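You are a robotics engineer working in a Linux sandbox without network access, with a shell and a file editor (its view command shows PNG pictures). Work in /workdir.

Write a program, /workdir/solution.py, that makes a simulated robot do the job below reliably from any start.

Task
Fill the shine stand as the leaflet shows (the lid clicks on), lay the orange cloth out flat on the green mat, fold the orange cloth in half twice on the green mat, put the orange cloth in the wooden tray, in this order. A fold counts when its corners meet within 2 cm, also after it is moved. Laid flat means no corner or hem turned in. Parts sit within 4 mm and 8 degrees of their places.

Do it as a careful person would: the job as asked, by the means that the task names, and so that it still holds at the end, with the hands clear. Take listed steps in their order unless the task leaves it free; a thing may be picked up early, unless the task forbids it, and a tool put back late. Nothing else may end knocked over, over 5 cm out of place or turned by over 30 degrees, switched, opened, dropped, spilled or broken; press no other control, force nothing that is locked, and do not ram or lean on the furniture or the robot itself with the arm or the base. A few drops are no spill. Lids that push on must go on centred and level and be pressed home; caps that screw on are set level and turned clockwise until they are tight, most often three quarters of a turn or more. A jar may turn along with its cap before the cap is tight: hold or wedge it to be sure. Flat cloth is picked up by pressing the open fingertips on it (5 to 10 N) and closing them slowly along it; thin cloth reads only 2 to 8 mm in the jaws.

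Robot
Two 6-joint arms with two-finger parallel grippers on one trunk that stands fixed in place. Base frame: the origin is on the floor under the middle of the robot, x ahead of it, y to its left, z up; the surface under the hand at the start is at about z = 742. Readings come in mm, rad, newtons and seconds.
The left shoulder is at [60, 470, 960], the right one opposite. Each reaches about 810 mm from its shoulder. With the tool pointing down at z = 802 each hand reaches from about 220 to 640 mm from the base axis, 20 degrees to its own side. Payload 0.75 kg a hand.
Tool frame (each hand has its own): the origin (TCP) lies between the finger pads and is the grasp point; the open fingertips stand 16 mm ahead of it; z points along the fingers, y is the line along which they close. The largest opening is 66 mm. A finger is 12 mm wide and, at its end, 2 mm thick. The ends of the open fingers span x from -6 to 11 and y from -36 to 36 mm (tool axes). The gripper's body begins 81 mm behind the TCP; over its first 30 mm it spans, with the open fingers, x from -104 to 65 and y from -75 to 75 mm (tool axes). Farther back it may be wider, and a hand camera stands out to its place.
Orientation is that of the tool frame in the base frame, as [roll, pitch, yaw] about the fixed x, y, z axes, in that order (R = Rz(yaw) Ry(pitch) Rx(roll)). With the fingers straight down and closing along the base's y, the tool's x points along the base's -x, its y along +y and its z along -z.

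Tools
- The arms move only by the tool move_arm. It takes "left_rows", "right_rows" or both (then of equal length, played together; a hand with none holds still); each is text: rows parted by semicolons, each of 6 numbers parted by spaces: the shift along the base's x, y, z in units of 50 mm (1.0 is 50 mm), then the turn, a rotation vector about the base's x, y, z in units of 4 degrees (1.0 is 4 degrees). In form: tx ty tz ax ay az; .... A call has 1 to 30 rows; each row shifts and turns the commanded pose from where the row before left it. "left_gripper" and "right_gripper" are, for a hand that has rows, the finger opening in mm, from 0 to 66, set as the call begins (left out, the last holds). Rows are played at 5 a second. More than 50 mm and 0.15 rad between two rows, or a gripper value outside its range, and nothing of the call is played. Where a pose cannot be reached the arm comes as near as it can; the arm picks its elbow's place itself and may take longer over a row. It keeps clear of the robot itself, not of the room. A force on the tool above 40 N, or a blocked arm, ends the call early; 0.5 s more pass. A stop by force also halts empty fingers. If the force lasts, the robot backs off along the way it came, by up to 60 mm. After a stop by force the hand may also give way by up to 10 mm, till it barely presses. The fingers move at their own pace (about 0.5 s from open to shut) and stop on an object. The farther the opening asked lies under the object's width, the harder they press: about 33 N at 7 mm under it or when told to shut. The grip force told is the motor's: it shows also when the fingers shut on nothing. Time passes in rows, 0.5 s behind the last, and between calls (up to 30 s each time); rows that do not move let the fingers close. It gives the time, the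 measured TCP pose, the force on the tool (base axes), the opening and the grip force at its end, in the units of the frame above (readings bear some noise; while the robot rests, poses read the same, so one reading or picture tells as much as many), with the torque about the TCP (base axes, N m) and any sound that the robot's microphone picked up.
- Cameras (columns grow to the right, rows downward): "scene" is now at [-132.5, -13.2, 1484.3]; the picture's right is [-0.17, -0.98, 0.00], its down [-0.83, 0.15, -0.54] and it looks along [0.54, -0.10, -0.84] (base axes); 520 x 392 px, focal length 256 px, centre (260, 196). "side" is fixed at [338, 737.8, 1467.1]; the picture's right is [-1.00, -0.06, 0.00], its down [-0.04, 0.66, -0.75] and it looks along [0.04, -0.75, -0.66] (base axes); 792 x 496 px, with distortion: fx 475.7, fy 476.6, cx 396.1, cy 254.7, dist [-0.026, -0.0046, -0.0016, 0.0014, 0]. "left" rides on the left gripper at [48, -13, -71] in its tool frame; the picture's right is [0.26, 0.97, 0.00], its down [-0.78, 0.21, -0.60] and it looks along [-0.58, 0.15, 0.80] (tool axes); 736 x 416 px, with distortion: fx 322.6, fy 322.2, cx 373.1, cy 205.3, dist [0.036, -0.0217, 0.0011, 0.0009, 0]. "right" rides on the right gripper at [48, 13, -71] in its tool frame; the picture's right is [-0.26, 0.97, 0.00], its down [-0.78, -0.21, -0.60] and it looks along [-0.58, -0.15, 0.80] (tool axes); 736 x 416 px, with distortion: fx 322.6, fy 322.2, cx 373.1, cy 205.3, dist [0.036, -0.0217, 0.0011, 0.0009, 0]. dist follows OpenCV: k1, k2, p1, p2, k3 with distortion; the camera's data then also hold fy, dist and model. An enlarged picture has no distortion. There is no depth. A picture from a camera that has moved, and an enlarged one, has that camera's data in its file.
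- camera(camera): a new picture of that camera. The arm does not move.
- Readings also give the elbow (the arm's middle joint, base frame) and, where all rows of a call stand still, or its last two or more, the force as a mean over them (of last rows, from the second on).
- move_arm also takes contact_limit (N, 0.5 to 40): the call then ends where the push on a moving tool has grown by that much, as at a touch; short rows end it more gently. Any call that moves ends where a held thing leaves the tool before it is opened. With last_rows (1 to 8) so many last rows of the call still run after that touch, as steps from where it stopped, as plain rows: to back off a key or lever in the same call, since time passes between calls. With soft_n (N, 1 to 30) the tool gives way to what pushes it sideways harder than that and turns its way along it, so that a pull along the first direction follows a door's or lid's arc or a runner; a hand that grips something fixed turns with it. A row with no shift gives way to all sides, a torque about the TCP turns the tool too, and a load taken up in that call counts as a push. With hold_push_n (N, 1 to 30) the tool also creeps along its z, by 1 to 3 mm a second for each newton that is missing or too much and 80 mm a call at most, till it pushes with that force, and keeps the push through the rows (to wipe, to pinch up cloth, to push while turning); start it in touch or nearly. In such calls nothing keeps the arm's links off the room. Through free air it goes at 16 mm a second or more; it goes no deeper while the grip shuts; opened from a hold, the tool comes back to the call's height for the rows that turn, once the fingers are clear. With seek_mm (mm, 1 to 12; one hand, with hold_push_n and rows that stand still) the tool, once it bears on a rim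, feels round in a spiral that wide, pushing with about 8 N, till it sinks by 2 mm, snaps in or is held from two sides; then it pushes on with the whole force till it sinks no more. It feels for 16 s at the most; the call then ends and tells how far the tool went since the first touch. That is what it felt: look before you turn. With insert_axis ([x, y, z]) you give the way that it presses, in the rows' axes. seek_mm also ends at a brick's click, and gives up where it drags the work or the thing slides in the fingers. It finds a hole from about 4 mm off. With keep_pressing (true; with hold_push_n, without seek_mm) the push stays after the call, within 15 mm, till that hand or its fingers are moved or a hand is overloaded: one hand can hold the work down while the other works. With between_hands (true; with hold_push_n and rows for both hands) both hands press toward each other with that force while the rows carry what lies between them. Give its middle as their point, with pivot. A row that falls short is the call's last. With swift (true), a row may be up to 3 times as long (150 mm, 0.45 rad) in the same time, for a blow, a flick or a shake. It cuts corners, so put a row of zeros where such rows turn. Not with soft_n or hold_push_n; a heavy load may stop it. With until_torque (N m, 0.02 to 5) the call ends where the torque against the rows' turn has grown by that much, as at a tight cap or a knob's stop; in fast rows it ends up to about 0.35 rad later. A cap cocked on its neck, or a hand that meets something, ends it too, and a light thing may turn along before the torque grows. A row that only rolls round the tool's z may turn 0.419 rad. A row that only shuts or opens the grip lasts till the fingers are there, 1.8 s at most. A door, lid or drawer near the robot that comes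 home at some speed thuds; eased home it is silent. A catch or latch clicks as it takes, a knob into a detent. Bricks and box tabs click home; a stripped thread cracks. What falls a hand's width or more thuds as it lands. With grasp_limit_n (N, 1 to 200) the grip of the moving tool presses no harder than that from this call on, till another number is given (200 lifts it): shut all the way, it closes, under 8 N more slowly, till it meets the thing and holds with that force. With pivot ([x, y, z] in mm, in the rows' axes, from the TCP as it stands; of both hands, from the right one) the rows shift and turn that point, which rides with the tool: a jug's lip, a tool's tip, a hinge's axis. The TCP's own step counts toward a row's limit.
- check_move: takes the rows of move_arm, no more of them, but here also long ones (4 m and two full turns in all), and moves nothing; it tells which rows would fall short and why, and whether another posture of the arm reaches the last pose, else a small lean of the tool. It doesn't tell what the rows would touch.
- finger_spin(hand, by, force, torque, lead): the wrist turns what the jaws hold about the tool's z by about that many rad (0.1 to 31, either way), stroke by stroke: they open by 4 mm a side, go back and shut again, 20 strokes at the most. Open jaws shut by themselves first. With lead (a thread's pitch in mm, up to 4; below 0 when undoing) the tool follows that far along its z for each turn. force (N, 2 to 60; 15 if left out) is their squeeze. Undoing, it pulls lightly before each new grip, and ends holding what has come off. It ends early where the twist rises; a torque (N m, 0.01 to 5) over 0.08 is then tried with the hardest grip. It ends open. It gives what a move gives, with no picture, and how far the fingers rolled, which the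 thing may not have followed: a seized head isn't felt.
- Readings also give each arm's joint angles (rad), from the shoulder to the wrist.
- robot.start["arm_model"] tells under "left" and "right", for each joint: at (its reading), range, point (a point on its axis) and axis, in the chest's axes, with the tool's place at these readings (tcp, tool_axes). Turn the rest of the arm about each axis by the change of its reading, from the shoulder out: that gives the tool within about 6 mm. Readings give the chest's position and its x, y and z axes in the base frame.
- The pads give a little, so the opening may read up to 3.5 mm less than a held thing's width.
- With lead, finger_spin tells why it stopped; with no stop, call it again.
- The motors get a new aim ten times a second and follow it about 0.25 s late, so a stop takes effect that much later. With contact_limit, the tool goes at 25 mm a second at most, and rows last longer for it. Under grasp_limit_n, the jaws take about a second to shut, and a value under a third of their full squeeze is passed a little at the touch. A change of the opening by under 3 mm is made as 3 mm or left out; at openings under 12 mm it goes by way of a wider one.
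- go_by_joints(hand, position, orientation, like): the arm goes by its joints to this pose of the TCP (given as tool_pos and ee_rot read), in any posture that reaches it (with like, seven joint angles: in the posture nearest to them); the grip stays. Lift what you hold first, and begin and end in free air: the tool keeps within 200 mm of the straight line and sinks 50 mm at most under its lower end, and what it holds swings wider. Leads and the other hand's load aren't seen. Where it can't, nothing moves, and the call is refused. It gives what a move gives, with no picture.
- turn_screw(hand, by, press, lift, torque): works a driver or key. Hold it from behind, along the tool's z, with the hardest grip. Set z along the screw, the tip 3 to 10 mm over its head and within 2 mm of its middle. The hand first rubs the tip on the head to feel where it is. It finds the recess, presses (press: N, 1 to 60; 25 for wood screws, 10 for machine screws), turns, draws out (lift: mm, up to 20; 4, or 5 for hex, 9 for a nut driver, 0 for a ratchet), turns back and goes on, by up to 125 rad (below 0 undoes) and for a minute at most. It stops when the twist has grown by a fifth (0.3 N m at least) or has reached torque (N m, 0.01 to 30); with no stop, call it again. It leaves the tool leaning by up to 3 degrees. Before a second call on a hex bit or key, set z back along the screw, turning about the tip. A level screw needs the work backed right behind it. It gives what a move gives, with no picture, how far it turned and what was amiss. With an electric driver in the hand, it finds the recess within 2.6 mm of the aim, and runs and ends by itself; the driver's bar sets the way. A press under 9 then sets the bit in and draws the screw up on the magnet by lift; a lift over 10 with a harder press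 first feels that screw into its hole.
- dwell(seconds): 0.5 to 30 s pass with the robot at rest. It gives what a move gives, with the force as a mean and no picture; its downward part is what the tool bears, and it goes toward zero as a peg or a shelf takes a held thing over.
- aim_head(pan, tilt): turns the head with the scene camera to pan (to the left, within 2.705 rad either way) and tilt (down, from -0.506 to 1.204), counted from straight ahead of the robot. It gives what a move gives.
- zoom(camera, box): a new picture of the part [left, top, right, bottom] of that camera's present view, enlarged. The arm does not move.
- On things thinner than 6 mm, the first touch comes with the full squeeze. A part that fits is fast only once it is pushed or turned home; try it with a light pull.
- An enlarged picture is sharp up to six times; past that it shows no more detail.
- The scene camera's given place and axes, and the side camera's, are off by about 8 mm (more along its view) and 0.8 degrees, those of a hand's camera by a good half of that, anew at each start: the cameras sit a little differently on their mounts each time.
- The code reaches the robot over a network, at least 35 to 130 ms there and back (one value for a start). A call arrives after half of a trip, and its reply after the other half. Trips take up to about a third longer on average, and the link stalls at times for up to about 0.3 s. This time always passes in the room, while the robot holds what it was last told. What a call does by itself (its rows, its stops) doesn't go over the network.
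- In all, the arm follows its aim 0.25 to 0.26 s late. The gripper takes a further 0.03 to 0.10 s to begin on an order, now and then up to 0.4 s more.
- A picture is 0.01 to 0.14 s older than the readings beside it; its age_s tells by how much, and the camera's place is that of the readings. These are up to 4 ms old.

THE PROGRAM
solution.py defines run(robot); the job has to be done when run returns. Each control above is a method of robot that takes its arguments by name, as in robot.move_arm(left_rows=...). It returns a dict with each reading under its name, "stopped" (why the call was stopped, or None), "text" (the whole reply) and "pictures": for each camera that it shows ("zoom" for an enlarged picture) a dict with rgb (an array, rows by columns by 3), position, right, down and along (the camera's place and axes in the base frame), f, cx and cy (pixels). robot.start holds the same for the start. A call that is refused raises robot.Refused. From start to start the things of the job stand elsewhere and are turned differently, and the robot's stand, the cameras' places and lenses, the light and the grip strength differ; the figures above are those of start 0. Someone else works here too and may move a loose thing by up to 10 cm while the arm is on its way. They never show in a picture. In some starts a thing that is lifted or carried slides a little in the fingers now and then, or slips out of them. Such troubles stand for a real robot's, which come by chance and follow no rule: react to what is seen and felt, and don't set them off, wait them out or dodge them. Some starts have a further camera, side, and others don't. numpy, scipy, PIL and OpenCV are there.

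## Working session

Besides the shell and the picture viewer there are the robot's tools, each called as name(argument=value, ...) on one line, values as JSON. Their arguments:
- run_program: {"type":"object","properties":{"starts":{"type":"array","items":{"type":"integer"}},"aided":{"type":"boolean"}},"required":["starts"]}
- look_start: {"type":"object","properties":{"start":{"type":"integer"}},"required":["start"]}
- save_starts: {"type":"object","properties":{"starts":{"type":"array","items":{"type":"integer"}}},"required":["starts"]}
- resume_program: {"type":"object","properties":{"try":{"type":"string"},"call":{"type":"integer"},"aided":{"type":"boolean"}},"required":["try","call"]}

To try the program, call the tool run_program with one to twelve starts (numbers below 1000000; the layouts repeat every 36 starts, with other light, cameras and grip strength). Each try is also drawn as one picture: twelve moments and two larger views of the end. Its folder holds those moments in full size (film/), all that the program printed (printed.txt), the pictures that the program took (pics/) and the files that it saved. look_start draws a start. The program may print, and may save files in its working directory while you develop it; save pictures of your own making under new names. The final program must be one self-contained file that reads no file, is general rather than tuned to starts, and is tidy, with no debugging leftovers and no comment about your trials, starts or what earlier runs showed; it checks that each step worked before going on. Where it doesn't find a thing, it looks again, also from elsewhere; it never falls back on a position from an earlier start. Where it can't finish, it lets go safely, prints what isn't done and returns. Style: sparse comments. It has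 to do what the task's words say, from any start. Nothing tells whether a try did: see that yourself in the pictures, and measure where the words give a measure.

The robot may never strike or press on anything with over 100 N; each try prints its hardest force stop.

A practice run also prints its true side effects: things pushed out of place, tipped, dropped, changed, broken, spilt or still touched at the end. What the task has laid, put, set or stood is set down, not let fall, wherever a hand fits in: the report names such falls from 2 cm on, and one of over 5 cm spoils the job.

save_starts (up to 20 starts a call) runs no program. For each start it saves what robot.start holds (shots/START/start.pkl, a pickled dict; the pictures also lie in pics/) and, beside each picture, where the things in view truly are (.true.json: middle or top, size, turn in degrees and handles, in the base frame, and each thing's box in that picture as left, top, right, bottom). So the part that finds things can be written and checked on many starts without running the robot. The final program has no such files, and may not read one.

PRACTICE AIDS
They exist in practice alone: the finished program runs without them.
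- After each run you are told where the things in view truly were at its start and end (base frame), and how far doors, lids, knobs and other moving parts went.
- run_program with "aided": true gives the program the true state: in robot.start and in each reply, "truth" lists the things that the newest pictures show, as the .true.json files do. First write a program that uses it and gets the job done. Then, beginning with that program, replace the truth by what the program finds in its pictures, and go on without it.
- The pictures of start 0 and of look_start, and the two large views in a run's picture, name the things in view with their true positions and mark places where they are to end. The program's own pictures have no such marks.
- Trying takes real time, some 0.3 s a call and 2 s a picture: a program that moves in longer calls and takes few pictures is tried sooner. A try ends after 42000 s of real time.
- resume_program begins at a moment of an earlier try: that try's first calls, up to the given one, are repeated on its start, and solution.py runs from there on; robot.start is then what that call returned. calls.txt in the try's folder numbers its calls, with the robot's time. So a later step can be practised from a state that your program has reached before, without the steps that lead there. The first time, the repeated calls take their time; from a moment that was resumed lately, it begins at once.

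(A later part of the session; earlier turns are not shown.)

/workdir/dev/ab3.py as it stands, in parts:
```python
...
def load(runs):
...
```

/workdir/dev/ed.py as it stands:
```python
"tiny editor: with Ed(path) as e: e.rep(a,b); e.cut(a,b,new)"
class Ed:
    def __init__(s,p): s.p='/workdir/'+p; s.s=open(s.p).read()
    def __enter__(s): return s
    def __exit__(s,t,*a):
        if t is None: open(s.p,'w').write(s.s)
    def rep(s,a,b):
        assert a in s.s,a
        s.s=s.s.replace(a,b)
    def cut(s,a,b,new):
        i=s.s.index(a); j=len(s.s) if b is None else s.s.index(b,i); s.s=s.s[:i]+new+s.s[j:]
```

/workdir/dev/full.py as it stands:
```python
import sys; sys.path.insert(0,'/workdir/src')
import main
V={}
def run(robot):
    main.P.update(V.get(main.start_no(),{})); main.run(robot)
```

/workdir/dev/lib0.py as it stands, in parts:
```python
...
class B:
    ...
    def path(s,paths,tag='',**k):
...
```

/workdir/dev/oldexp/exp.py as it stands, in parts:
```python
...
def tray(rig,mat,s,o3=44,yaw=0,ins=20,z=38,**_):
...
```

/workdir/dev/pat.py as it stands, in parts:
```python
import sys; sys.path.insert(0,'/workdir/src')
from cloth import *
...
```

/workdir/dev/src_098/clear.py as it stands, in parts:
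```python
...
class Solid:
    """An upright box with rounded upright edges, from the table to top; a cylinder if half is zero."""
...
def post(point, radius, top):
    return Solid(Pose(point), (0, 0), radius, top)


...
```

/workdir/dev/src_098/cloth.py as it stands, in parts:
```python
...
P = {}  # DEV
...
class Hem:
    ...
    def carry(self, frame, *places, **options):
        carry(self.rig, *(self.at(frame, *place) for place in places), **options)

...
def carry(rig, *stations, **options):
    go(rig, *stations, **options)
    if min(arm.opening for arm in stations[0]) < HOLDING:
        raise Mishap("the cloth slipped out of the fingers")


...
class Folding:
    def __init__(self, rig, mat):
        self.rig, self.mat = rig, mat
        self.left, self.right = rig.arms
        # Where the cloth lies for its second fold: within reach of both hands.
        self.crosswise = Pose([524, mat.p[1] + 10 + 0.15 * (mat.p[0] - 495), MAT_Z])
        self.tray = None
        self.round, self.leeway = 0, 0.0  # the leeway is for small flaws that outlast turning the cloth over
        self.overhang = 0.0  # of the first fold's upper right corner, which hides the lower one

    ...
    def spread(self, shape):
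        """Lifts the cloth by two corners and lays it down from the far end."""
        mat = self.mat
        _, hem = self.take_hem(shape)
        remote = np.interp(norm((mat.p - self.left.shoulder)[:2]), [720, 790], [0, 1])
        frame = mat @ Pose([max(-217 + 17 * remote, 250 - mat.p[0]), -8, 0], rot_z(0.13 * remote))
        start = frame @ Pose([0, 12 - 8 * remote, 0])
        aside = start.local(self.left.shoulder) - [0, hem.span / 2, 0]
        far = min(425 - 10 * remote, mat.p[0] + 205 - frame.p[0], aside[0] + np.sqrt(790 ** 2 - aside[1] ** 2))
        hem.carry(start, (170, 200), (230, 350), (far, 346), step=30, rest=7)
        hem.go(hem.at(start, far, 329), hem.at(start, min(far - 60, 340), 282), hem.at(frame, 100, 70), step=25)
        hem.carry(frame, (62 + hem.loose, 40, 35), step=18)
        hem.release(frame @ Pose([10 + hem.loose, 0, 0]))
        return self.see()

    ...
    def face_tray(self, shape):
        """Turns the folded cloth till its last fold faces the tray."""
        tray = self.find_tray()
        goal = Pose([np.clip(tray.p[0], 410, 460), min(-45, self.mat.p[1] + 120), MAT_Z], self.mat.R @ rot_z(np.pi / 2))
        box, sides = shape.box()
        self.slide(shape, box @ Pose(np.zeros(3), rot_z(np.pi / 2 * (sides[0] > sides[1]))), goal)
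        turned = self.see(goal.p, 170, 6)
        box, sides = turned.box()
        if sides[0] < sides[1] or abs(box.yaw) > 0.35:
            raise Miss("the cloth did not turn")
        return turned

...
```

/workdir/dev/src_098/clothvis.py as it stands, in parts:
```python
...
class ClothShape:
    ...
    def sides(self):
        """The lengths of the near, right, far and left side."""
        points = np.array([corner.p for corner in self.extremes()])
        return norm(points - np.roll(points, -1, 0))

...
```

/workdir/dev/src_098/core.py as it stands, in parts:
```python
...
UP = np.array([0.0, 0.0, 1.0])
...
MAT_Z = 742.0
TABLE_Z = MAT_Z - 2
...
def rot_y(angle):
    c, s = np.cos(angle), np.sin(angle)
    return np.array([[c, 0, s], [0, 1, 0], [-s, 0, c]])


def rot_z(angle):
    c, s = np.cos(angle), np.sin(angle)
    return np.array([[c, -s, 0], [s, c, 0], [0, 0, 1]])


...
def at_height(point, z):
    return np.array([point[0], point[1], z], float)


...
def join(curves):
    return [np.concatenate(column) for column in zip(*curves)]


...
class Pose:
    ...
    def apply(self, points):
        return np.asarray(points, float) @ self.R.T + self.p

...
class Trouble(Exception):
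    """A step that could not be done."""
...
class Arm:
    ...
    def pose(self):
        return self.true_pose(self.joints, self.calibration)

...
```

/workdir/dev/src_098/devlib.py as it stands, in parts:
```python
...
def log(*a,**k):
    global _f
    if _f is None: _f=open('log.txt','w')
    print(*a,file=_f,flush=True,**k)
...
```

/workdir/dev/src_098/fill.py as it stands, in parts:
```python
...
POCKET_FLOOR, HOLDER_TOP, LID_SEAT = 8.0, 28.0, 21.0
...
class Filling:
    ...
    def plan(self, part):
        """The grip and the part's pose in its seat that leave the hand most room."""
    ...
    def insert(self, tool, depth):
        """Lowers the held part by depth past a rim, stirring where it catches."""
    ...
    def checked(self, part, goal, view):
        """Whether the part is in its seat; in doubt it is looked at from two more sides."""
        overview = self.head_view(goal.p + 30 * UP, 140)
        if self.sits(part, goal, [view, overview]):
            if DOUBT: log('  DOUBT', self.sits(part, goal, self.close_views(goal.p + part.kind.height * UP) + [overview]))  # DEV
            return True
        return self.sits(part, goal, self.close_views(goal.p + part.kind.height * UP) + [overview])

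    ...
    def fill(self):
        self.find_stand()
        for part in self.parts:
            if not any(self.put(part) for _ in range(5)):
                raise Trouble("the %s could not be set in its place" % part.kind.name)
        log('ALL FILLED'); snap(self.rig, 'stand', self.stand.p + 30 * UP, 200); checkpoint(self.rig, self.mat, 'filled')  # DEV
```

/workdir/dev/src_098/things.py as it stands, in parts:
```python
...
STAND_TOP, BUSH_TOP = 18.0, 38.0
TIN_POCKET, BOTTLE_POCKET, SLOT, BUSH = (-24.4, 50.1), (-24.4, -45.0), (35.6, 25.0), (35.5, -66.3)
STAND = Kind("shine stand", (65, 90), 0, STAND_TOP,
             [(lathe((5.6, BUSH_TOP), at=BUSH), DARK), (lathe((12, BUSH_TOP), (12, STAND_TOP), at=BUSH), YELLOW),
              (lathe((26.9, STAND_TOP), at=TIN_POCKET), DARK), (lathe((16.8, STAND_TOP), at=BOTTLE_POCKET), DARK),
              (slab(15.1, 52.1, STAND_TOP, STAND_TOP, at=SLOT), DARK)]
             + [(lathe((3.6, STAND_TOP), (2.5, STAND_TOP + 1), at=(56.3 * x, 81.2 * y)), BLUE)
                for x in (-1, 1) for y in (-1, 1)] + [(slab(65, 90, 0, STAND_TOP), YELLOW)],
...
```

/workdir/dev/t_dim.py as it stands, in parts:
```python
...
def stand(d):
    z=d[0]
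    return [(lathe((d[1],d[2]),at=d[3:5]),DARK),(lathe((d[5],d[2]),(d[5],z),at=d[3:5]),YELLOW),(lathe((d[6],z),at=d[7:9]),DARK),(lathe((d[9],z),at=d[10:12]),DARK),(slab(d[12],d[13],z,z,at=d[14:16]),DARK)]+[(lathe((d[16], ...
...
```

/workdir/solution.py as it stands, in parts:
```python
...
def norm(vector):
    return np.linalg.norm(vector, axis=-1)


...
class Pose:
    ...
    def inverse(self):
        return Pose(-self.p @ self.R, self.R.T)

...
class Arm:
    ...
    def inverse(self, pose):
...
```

```bash
cd /workdir && sed -n '140,200p' src/things.py; sed -n '/    def goal/,$p' src/fill.py | grep -n "DEV" | cut -c1-260; ls cache | tr '\n' ' '; grep -n "MAT_HALF =" src/calib.py
```

```text
        cells = np.argwhere((top == ndimage.maximum_filter(top, 11)) & (top > max(0.15, 0.5 * top.max())))
        fits = [self.refine([view], Pose(grid[i, j], rot_z(yaws[scores[:, i, j].argmax()] + turn)))
                for i, j in sorted(cells, key=lambda cell: -top[tuple(cell)])[:4]
                for turn in np.arange(0, max(self.period - 0.1, 0.1), np.pi / 2)]
        return max(fits, key=lambda fit: fit[1], default=(None, 0.0))


TIN = Kind("wax tin", (0, 0), 26, 29,
           [(lathe((23.05, 29)), DARK)],
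           [Patch(29, (0, 0), 22, (0.07, -0.18, -0.8), (0.08, 0.07, 0.35))], enough=0.62)
LID = Kind("tin lid", (0, 0), 27, 10,
           [(lathe((18.5, 10)), BLUE), (lathe((21.3, 10)), YELLOW), (lathe((27, 9), (27, 5)), BLUE)],
           [Patch(9, (0, 0), 26, (-0.56, -0.92, -0.6), (0.2, 0.2, 0.35))])
BRUSH = Kind("brush", (52, 14), 3, 30,
             [(slab(54.7, 16.75, 12.5, 30.2, 4), RED)],
             [Patch(24, (51, 13), 3, (0.56, -0.18, -0.65), (0.2, 0.14, 0.5))], period=180)
BOTTLE = Kind("bottle", (0, 0), 16, 70,
              [(lathe((9.6, 69.7), (9.6, 56.3)), DARK), (lathe((9.6, 56.3), (16, 48.3), (16, 31)), LIGHT),
               (lathe((16, 31), (16, 22.5)), DARK), (lathe((16, 22.5), (16, 0)), BLUE)],
              [Patch(64, (0, 0), 10, (-0.14, -0.32, -1.1), (0.1, 0.12, 0.6)),
               Patch(28, (0, 0), 13, (-0.13, -0.27, 0.3), (0.08, 0.1, 0.35))])
DAUBER = Kind("dauber", (0, 0), 13, 106,
              [(lathe((12.8, 104.3), (11, 88.3)), DARK), (lathe((11.4, 88.3), (11.4, 80)), YELLOW),
               (lathe((5.5, 80), (5.5, 2), (4, 0)), YELLOW)],
              [Patch(98, (0, 0), 13, (-0.02, -0.22, -0.9), (0.08, 0.09, 0.55)),
               Patch(12, (18, 18), 1, (-0.33, -0.42, -0.5), (0.12, 0.12, 0.5))], enough=0.48)

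STAND_TOP, BUSH_TOP = 18.0, 38.0
TIN_POCKET, BOTTLE_POCKET, SLOT, BUSH = (-24.4, 50.1), (-24.4, -45.0), (35.6, 25.0), (35.5, -66.3)
STAND = Kind("shine stand", (65, 90), 0, STAND_TOP,
             [(lathe((5.6, BUSH_TOP), at=BUSH), DARK), (lathe((12, BUSH_TOP), (12, STAND_TOP), at=BUSH), YELLOW),
              (lathe((26.9, STAND_TOP), at=TIN_POCKET), DARK), (lathe((16.8, STAND_TOP), at=BOTTLE_POCKET), DARK),
              (slab(15.1, 52.1, STAND_TOP, STAND_TOP, at=SLOT), DARK)]
             + [(lathe((3.6, STAND_TOP), (2.5, STAND_TOP + 1), at=(56.3 * x, 81.2 * y)), BLUE)
                for x in (-1, 1) for y in (-1, 1)] + [(slab(65, 90, 0, STAND_TOP), YELLOW)],
             [Patch(14, (65, 90), 0, (0.12, 0.16, 0), (0.06, 0.08, 0.5))], period=360)
TRAY = Kind("wooden tray", (128, 114), 0, 26,
            [(slab(127, 113, 0, 25.5, 2), 0.5 * DARK + RED)],
            [Patch(16, (128, 114), 0, (0.2, 0, -0.6), (0.1, 0.12, 0.45))], period=180)


def find_plate(view, centre, half):
    """The blue plate of the next job, as a pose and half sides; None if it is not in view."""
    grid = level_grid(centre, half, TABLE_Z + 6)
    pixels = view.project(grid)
    blue = (norm((sample(shades(view), pixels)[..., :2] - [-0.45, -0.66])) < 0.17) & view.inside(pixels)
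    blue = cv2.morphologyEx(blue.astype(np.uint8), cv2.MORPH_OPEN, disc(2))
    if blue.sum() < 1500:
        return None
    middle, size, angle = cv2.minAreaRect(grid[largest_blob(blue) > 0][:, :2].astype(np.float32))
    return Pose(at_height(middle, TABLE_Z), rot_z(np.radians(angle))), np.array(size) / 2
29:                    chosen = np.round([score, taking.max(), setting.max(), shift, tilt * 57.3])  # DEV
32:        log('plan', part.kind.name, chosen)  # DEV
66:        log('  near', round(support, 2), pose.p - expected.p, ptruth(rig, self.mat, part.kind, pose))  # DEV
67:        keep(part.kind.name + ' near', view, pose)  # DEV
76:            log('  askew', round(support, 2), expected.twist_to(pose) * S6, ptruth(rig, self.mat, part.kind, pose))  # DEV
84:            st(rig, '  shut', arm)  # DEV
104:        log('  in hand', round(support, 2), slip.apply(PAD) - PAD, np.degrees(rotvec(slip.R)), ptruth(self.rig, self.mat, part.kind, arm.pose @ slip @ grip.inverse()))  # DEV
105:        keep(part.kind.name + ' held', views, arm.pose, grip, slip)  # DEV
120:            st(rig, '  down %.1f' % height, arm)  # DEV
128:                st(rig, '  stir', arm)  # DEV
144:            peek(rig, goal.p + 25 * UP, 90)  # DEV
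158:        st(rig, '  pressed %d' % force, arm)  # DEV
170:        log('  placed', round(support, 2), pose.apply(middle) - goal.apply(middle), goal.twist_to(pose)[3:] * 57, ptruth(self.rig, self.mat, part.kind, goal))  # DEV
171:        keep(part.kind.name + ' placed', views, pose)  # DEV
180:            if DOUBT: log('  DOUBT', self.sits(part, goal, self.close_views(goal.p + part.kind.height * UP) + [overview]))  # DEV
211:        log('ALL FILLED'); snap(self.rig, 'stand', self.stand.p + 30 * UP, 200); checkpoint(self.rig, self.mat, 'filled')  # DEV
0.pkl 1.pkl 10.pkl 11.pkl 12.pkl 13.pkl 14.pkl 15.pkl 16.pkl 17.pkl 2.pkl 3.pkl 39.pkl 4.pkl 5.pkl 6.pkl 7.pkl 8.pkl 9.pkl 
```

save_starts(starts=[68,104])

```text
shots/68: start.pkl, pics/000_scene.true.json, pics/000_right.true.json, pics/000_left.true.json, pics/000_side.true.json
shots/104: start.pkl, pics/000_scene.true.json, pics/000_right.true.json, pics/000_left.true.json, pics/000_side.true.json
```

```bash
cd /workdir && sed -n '/    def goal/,/    def travel/p;/    def checked/,$p' src/fill.py
```

```text
    def goal(self, part):
        if part is self.lid:
            return Pose(self.tin.pose.p + LID_SEAT * UP)
        return self.stand @ Pose(part.seat, rot_z(np.pi / 2))

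    def plan(self, part):
        """The grip and the part's pose in its seat that leave the hand most room."""
        arm, goal, solids = self.arm, self.goal(part), self.solids(part)
        turns = np.radians(np.arange(0, 360, 180 if part.kind.period else 15))
        wide, narrow = hand_points(min(66, part.width + 14)), hand_points(min(66, part.width + 8))

        def merit(tool, points, others):
            if not (arm.can_take(tool) and arm.can_take(tool.shifted(45 * UP))):
                return -np.inf
            q = arm.joints_for(tool)
            strain = 0.5 * q[5] ** 2 + 2 * q[3] ** 2 + 25 * max(0, q[1] - 0.85)
            return min(clearance(tool, others, points), 12) - strain

        best = (-np.inf,)
        for shift in (0, 12, -12) if part.kind.period else (0,):
            for tilt in np.radians([0, 8, -8, 16, -16, 22, -22, 28, -28, 34, -34, 40, -40, 48, 56]):
                grips = [part.grip(turn, tilt, shift) for turn in turns]
                taking = np.array([merit(part.pose @ grip, wide, solids) for grip in grips])
                setting = np.array([merit(goal @ grip, narrow, solids[:1] + solids[2:]) for grip in grips])
                score = (min(taking.max(), setting.max()) + 0.2 * (taking.max() + setting.max())
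                         - 8 * abs(tilt) - 0.05 * abs(shift))
                if score > best[0]:
                    best = score, grips[taking.argmax()], turns[setting.argmax()] - turns[taking.argmax()]
                    chosen = np.round([score, taking.max(), setting.max(), shift, tilt * 57.3])  # DEV
        if best[0] == -np.inf:
            raise Trouble("the %s is out of reach" % part.kind.name)
        log('plan', part.kind.name, chosen)  # DEV
        return best[1], goal @ Pose(np.zeros(3), rot_z(best[2]))

    def travel(self, goal, points, solids, **options):
    def checked(self, part, goal, view):
        """Whether the part is in its seat; in doubt it is looked at from two more sides."""
        overview = self.head_view(goal.p + 30 * UP, 140)
        if self.sits(part, goal, [view, overview]):
            if DOUBT: log('  DOUBT', self.sits(part, goal, self.close_views(goal.p + part.kind.height * UP) + [overview]))  # DEV
            return True
        return self.sits(part, goal, self.close_views(goal.p + part.kind.height * UP) + [overview])

    def put(self, part):
        rig, arm = self.rig, self.arm
        taken = self.take(part)
        if not taken:
            self.withdraw(part.rise)
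            return False
        (grip, goal), snaps = taken, rig.snaps
        grip, home = self.carry(part, grip, goal, part.depth)
        if self.holds(part) and not home:
            self.carry(part, grip, part.pose, TABLE_Z + HOLDER_TOP - part.foot if part is self.dauber else 3)
        if self.holds(part):
            rig.move({arm: [arm.pose]}, rows=2, push=-2 * UP)
            rig.move({arm: [arm.aim]}, grip=min(66, part.width + 10), free=False)
        rig.move({arm: [arm.aim.shifted(part.rise * UP)]}, step=12, rest=3, free=False)
        if home and part is self.lid:
            part.pose = goal
            self.press_lid(snaps)
            home = rig.snaps > snaps
        view = hand_view(rig, arm)
        self.withdraw(20)
        return home and self.checked(part, goal, view)

    def fill(self):
        self.find_stand()
        for part in self.parts:
            if not any(self.put(part) for _ in range(5)):
                raise Trouble("the %s could not be set in its place" % part.kind.name)
        log('ALL FILLED'); snap(self.rig, 'stand', self.stand.p + 30 * UP, 200); checkpoint(self.rig, self.mat, 'filled')  # DEV
```

```bash
cd /workdir && PYTHONPATH=dev python3 - <<'E'
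from ed import Ed
with Ed('src/fill.py') as e:
    e.rep('''    def plan(self, part):
        """The grip and the part's pose in its seat that leave the hand most room."""
        arm, goal, solids = self.arm, self.goal(part), self.solids(part)
''','''    def plan(self, part):
        """A grip and the part's pose in its seat; a slot that is too far otherwise is entered leaning."""
        goal = self.goal(part)
        for lean in (0, 0.14, 0.21, 0.28) if part is self.brush else (0,):
            planned = self.roomiest(part, Pose(goal.p + 14 * lean * UP, rot_y(-lean) @ goal.R))
            if planned:
                log('lean', lean)  # DEV
                return planned
        raise Trouble("the %s is out of reach" % part.kind.name)

    def roomiest(self, part, goal):
        """The grip and the turn of the goal that leave the hand most room; None if there are none."""
        arm, solids = self.arm, self.solids(part)
''')
    e.rep('''        if best[0] == -np.inf:
            raise Trouble("the %s is out of reach" % part.kind.name)
''','''        if best[0] == -np.inf:
            return None
''')
    e.rep('''    def checked(self, part, goal, view):
        """Whether the part is in its seat; in doubt it is looked at from two more sides."""
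''','''    def checked(self, part, view):
        """Whether the part is in its seat; in doubt it is looked at from two more sides."""
        goal = self.goal(part)
''')
    e.rep("return home and self.checked(part, goal, view)","return home and self.checked(part, view)")
E
cat > dev/reach2.py <<'E'
import sys,pickle,time; sys.path.insert(0,'/workdir/src')
import fill; from fill import *
rig,ex=pickle.load(open('/workdir/cache/5.pkl','rb'))
out=[]; fill.log=lambda *a:out.append(' '.join(map(str,a)))
for mx in (545,595,645):
  for my in (-100,-150,-200,-250):
    mat=Pose([mx,my,MAT_Z]); f=Filling(rig,mat); f.stand=Pose([mx+25,my+325,TABLE_Z])
    f.tin.pose=Pose([mx-120,my+275,740]); f.lid.pose=Pose([mx-190,my+450,740]); f.brush.pose=Pose([mx-135,my+363,740],rot_z(2.84)); f.bottle.pose=Pose([mx-230,my+321,740]); f.dauber.pose=Pose([mx-90,my+430,744])
    f.fixed+=[Solid(f.stand,STAND.half,0,TABLE_Z+STAND_TOP),post(f.stand.apply(at_height(BUSH,0)),12,TABLE_Z+BUSH_TOP),Solid(Pose(f.dauber.pose.p),(20,20),0,TABLE_Z+HOLDER_TOP+2)]
    out.clear()
    for p in f.parts:
        try: f.plan(p)
        except Trouble as e: out.append(str(e))
        p.pose=f.goal(p)
    print(mx,my,' | '.join(o.replace('plan ','') for o in out if o!='lean 0'))
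E
python3 dev/reach2.py
```

```text
545 -100 wax tin [17. 12. 12.  0.  0.] | tin lid [ 8. 12.  5.  0.  0.] | brush [  2.   4.   3. -12.   8.] | bottle [16. 12. 12.  0.  8.] | dauber [15. 12. 12.  0. 16.]
545 -150 wax tin [17. 12. 12.  0.  0.] | tin lid [ 8. 12.  5.  0.  0.] | brush [-3. -2.  1. 12.  8.] | bottle [15. 12. 11.  0.  8.] | dauber [13. 12. 11.  0. 22.]
545 -200 wax tin [16. 12. 12.  0.  8.] | tin lid [ 7. 12.  5.  0.  8.] | brush [-7.  9. -4.  0. 22.] | bottle [13. 12. 11.  0. 16.] | dauber [10. 12. 10.  0. 28.]
545 -250 wax tin [14. 12. 11.  0. 16.] | tin lid [ 6. 12.  5.  0. 16.] | brush [-14.  -1.  -8. -12.  28.] | bottle [11. 12.  9.  0. 22.] | dauber [ 7.  9. 10.  0. 40.]
595 -100 wax tin [16. 12. 12.  0.  8.] | tin lid [ 7. 12.  5.  0.  8.] | brush [-5. -2. -3. 12.  8.] | lean 0.14 | bottle [15. 12. 12.  0. 16.] | dauber [12. 12. 11.  0. 28.]
595 -150 wax tin [14. 12. 12.  0. 16.] | tin lid [ 6. 12.  4.  0.  8.] | brush [-10.  -2.  -6.  12.  16.] | lean 0.14 | bottle [13. 11. 11.  0. 22.] | dauber [ 9. 10. 10.  0. 34.]
595 -200 wax tin [13. 12. 11.  0. 22.] | tin lid [ 6. 12.  5.  0. 16.] | brush [-19.  -1. -12. -12.  28.] | lean 0.14 | bottle [10. 10. 10.  0. 28.] | dauber [ 7.  9.  9.  0. 40.]
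595 -250 wax tin [10. 12.  9.  0. 22.] | tin lid [ 3. 12.  2.  0. 16.] | brush [-20.   5. -14. -12.  22.] | lean 0.28 | bottle [ 7.  9.  9.  0. 34.] | dauber [ 3.  9.  7.  0. 48.]
645 -100 wax tin [13. 12. 11.  0. 22.] | tin lid [ 5. 12.  4.  0. 16.] | brush [-16.  10. -12.   0.  22.] | lean 0.28 | bottle [10. 11.  9.  0. 22.] | dauber [ 7.  9.  9.  0. 40.]
645 -150 wax tin [11. 12. 10.  0. 22.] | tin lid [ 3.  9.  4.  0. 28.] | the brush is out of reach | bottle [ 8.  9.  9.  0. 28.] | dauber [ 5.  9.  9.  0. 48.]
645 -200 wax tin [ 8. 12.  7.  0. 22.] | tin lid [ 0.  9.  2.  0. 28.] | the brush is out of reach | bottle [ 7.  9.  9.  0. 40.] | dauber [-0.  7.  5.  0. 56.]
645 -250 wax tin [-6.  8. -3.  0. 28.] | tin lid [-3.  9. -1.  0. 28.] | the brush is out of reach | bottle [ 3.  8.  6.  0. 48.] | the dauber is out of reach
```

```bash
cd /workdir && for d in runs/095_*; do s=${d##*start}; echo "$((s%36)) $(grep -h 'NOTE flat0\|NOTE flat \|^is_flat' $d/log.txt | head -3 | cut -c1-110 | tr '\n' '|')"; done | sort -n
```

```text
5 NOTE flat0 FL,FR,NR,NL [[140,200,2],[179,-90,1],[-163,-152,1],[-207,140,1]] seen |is_flat [299,354,290,350] [2,2,1,2] [94,87,94,82] 0 1.011|NOTE flat FL,FR,NR,NL [[140,200,2],[179,-90,1],[-171,-154,1],[-207,141,1]] seen |
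7 NOTE flat0 FL,FR,NR,NL [[170,159,2],[176,-130,1],[-172,-153,1],[-178,142,1]] seen |is_flat [300,354,288,352] [1,3,2,1] [95,91,94,80] 0 1.016|NOTE flat FL,FR,NR,NL [[170,159,2],[175,-130,1],[-180,-154,1],[-184,143,1]] seen |
8 NOTE flat0 FL,FR,NR,NL [[130,207,4],[176,-79,1],[-167,-148,1],[-207,142,5]] seen |is_flat [299,351,289,357] [2,3,1,2] [80,89,94,83] 0 1.003|NOTE flat FL,FR,NR,NL [[130,207,4],[176,-79,1],[-169,-149,1],[-217,142,1]] seen |
8 NOTE flat0 FL,FR,NR,NL [[135,204,4],[178,-85,1],[-165,-151,1],[-206,140,4]] seen |is_flat [301,350,291,359] [2,3,1,2] [86,92,96,79] 0 1.017|NOTE flat FL,FR,NR,NL [[135,204,4],[178,-85,1],[-167,-152,1],[-215,142,1]] seen |
8 NOTE flat0 FL,FR,NR,NL [[144,197,2],[180,-91,1],[-164,-152,1],[-205,139,1]] seen |is_flat [303,348,288,358] [1,2,1,2] [87,88,94,79] 0 1.016|NOTE flat FL,FR,NR,NL [[143,198,2],[179,-89,1],[-166,-153,1],[-210,144,1]] seen |
8 NOTE flat0 FL,FR,NR,NL [[146,193,2],[178,-98,1],[-167,-152,1],[-204,141,1]] seen |is_flat [301,350,292,355] [1,2,1,1] [86,90,92,81] 0 1.015|NOTE flat FL,FR,NR,NL [[146,193,2],[178,-98,1],[-170,-152,1],[-206,144,1]] seen |
8 NOTE flat0 FL,FR,NR,NL [[146,194,2],[180,-95,1],[-164,-152,1],[-203,140,1]] seen |is_flat [301,355,290,354] [2,2,1,2] [85,89,94,80] 0 1.013|NOTE flat FL,FR,NR,NL [[145,193,2],[178,-97,1],[-173,-153,1],[-204,144,1]] seen |
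12 NOTE flat0 FL,FR,NR,NL [[130,203,1],[175,-85,1],[-166,-153,1],[-211,136,4]] seen |is_flat [300,348,290,356] [2,3,1,2] [84,94,94,83] 0 1.013|NOTE flat FL,FR,NR,NL [[130,203,1],[175,-85,1],[-167,-155,1],[-220,137,1]] seen |
12 NOTE flat0 FL,FR,NR,NL [[132,191,2],[151,-99,1],[-156,-151,1],[-210,139,3]] seen |is_flat [299,315,290,356] [2,9,2,2] [84,107,95,77] 0 0.966|is_flat [300,317,290,353] [2,8,2,2] [89,103,95,77] 0 0.967|
12 NOTE flat0 FL,FR,NR,NL [[136,199,2],[169,-88,1],[-171,-150,1],[-206,141,1]] seen |is_flat [297,345,287,350] [3,3,2,2] [82,95,94,81] 0 0.992|NOTE flat FL,FR,NR,NL [[136,199,2],[169,-88,1],[-172,-151,1],[-210,142,1]] seen |
12 NOTE flat0 FL,FR,NR,NL [[141,191,2],[161,-99,1],[-171,-152,1],[-205,142,2]] seen |is_flat [301,340,291,353] [3,2,2,2] [84,92,94,83] 0 0.995|NOTE flat FL,FR,NR,NL [[141,191,2],[162,-99,1],[-175,-152,1],[-210,145,1]] seen |
12 NOTE flat0 FL,FR,NR,NL [[143,197,2],[170,-93,1],[-163,-150,1],[-204,140,1]] seen |is_flat [298,345,291,355] [3,3,2,2] [85,88,95,80] 0 0.999|NOTE flat FL,FR,NR,NL [[142,197,2],[170,-93,1],[-170,-152,1],[-207,141,1]] seen |
```

```bash
cd /workdir && PYTHONPATH=dev python3 - <<'E'
from ed import Ed
with Ed('src/cloth.py') as e:
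    e.rep('''        remote = np.interp(norm((mat.p - self.left.shoulder)[:2]), [720, 790], [0, 1])
        frame = mat @ Pose([max(-217 + 17 * remote, 250 - mat.p[0]), -8, 0], rot_z(0.13 * remote))
        start = frame @ Pose([0, 12 - 8 * remote, 0])
''','''        # The farther the mat is from the left shoulder, the more the cloth is turned and shifted toward that.
        remote, utmost = np.clip((norm((mat.p - self.left.shoulder)[:2]) - [720, 800]) / [70, 15], 0, 1)
        frame = mat @ Pose([max(-217 + 17 * remote - 9 * utmost, 250 - mat.p[0]), -8, 0], rot_z(0.13 * remote))
        start = frame @ Pose([0, 12 - 8 * remote + 12 * utmost, 0])
''')
    e.rep('''        hem.carry(start, (170, 200), (230, 350), (far, 346), step=30, rest=7)
''','''        outermost = Pose([far, hem.span / 2, 0])
        start = start @ outermost @ Pose(np.zeros(3), rot_z(P.get('yaw', 0.07) * utmost)) @ outermost.inverse()
        log('far', far)  # DEV
        hem.carry(start, (170, 200), (230, 350), (far, 346), step=30, rest=7)
''')
    e.rep("self.crosswise = Pose([524, mat.p[1]","self.crosswise = Pose([max(524, mat.p[0] - 60), mat.p[1]")
    e.rep('''        goal = Pose([np.clip(tray.p[0], 410, 460), min(-45, self.mat.p[1] + 120), MAT_Z], self.mat.R @ rot_z(np.pi / 2))
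''','''        x = np.clip(tray.p[0], 410, max(460, self.mat.p[0] - 90))
        goal = Pose([x, min(-45, self.mat.p[1] + 120), MAT_Z], self.mat.R @ rot_z(np.pi / 2))
''')
E
sed -i 's/^V={}/V={s:dict(yaw=0) for s in (176,212,156,192)}/' dev/full.py && cp dev/full.py solution.py && cat solution.py
```

```text
import sys; sys.path.insert(0,'/workdir/src')
import main
V={s:dict(yaw=0) for s in (176,212,156,192)}
def run(robot):
    main.P.update(V.get(main.start_no(),{})); main.run(robot)
```

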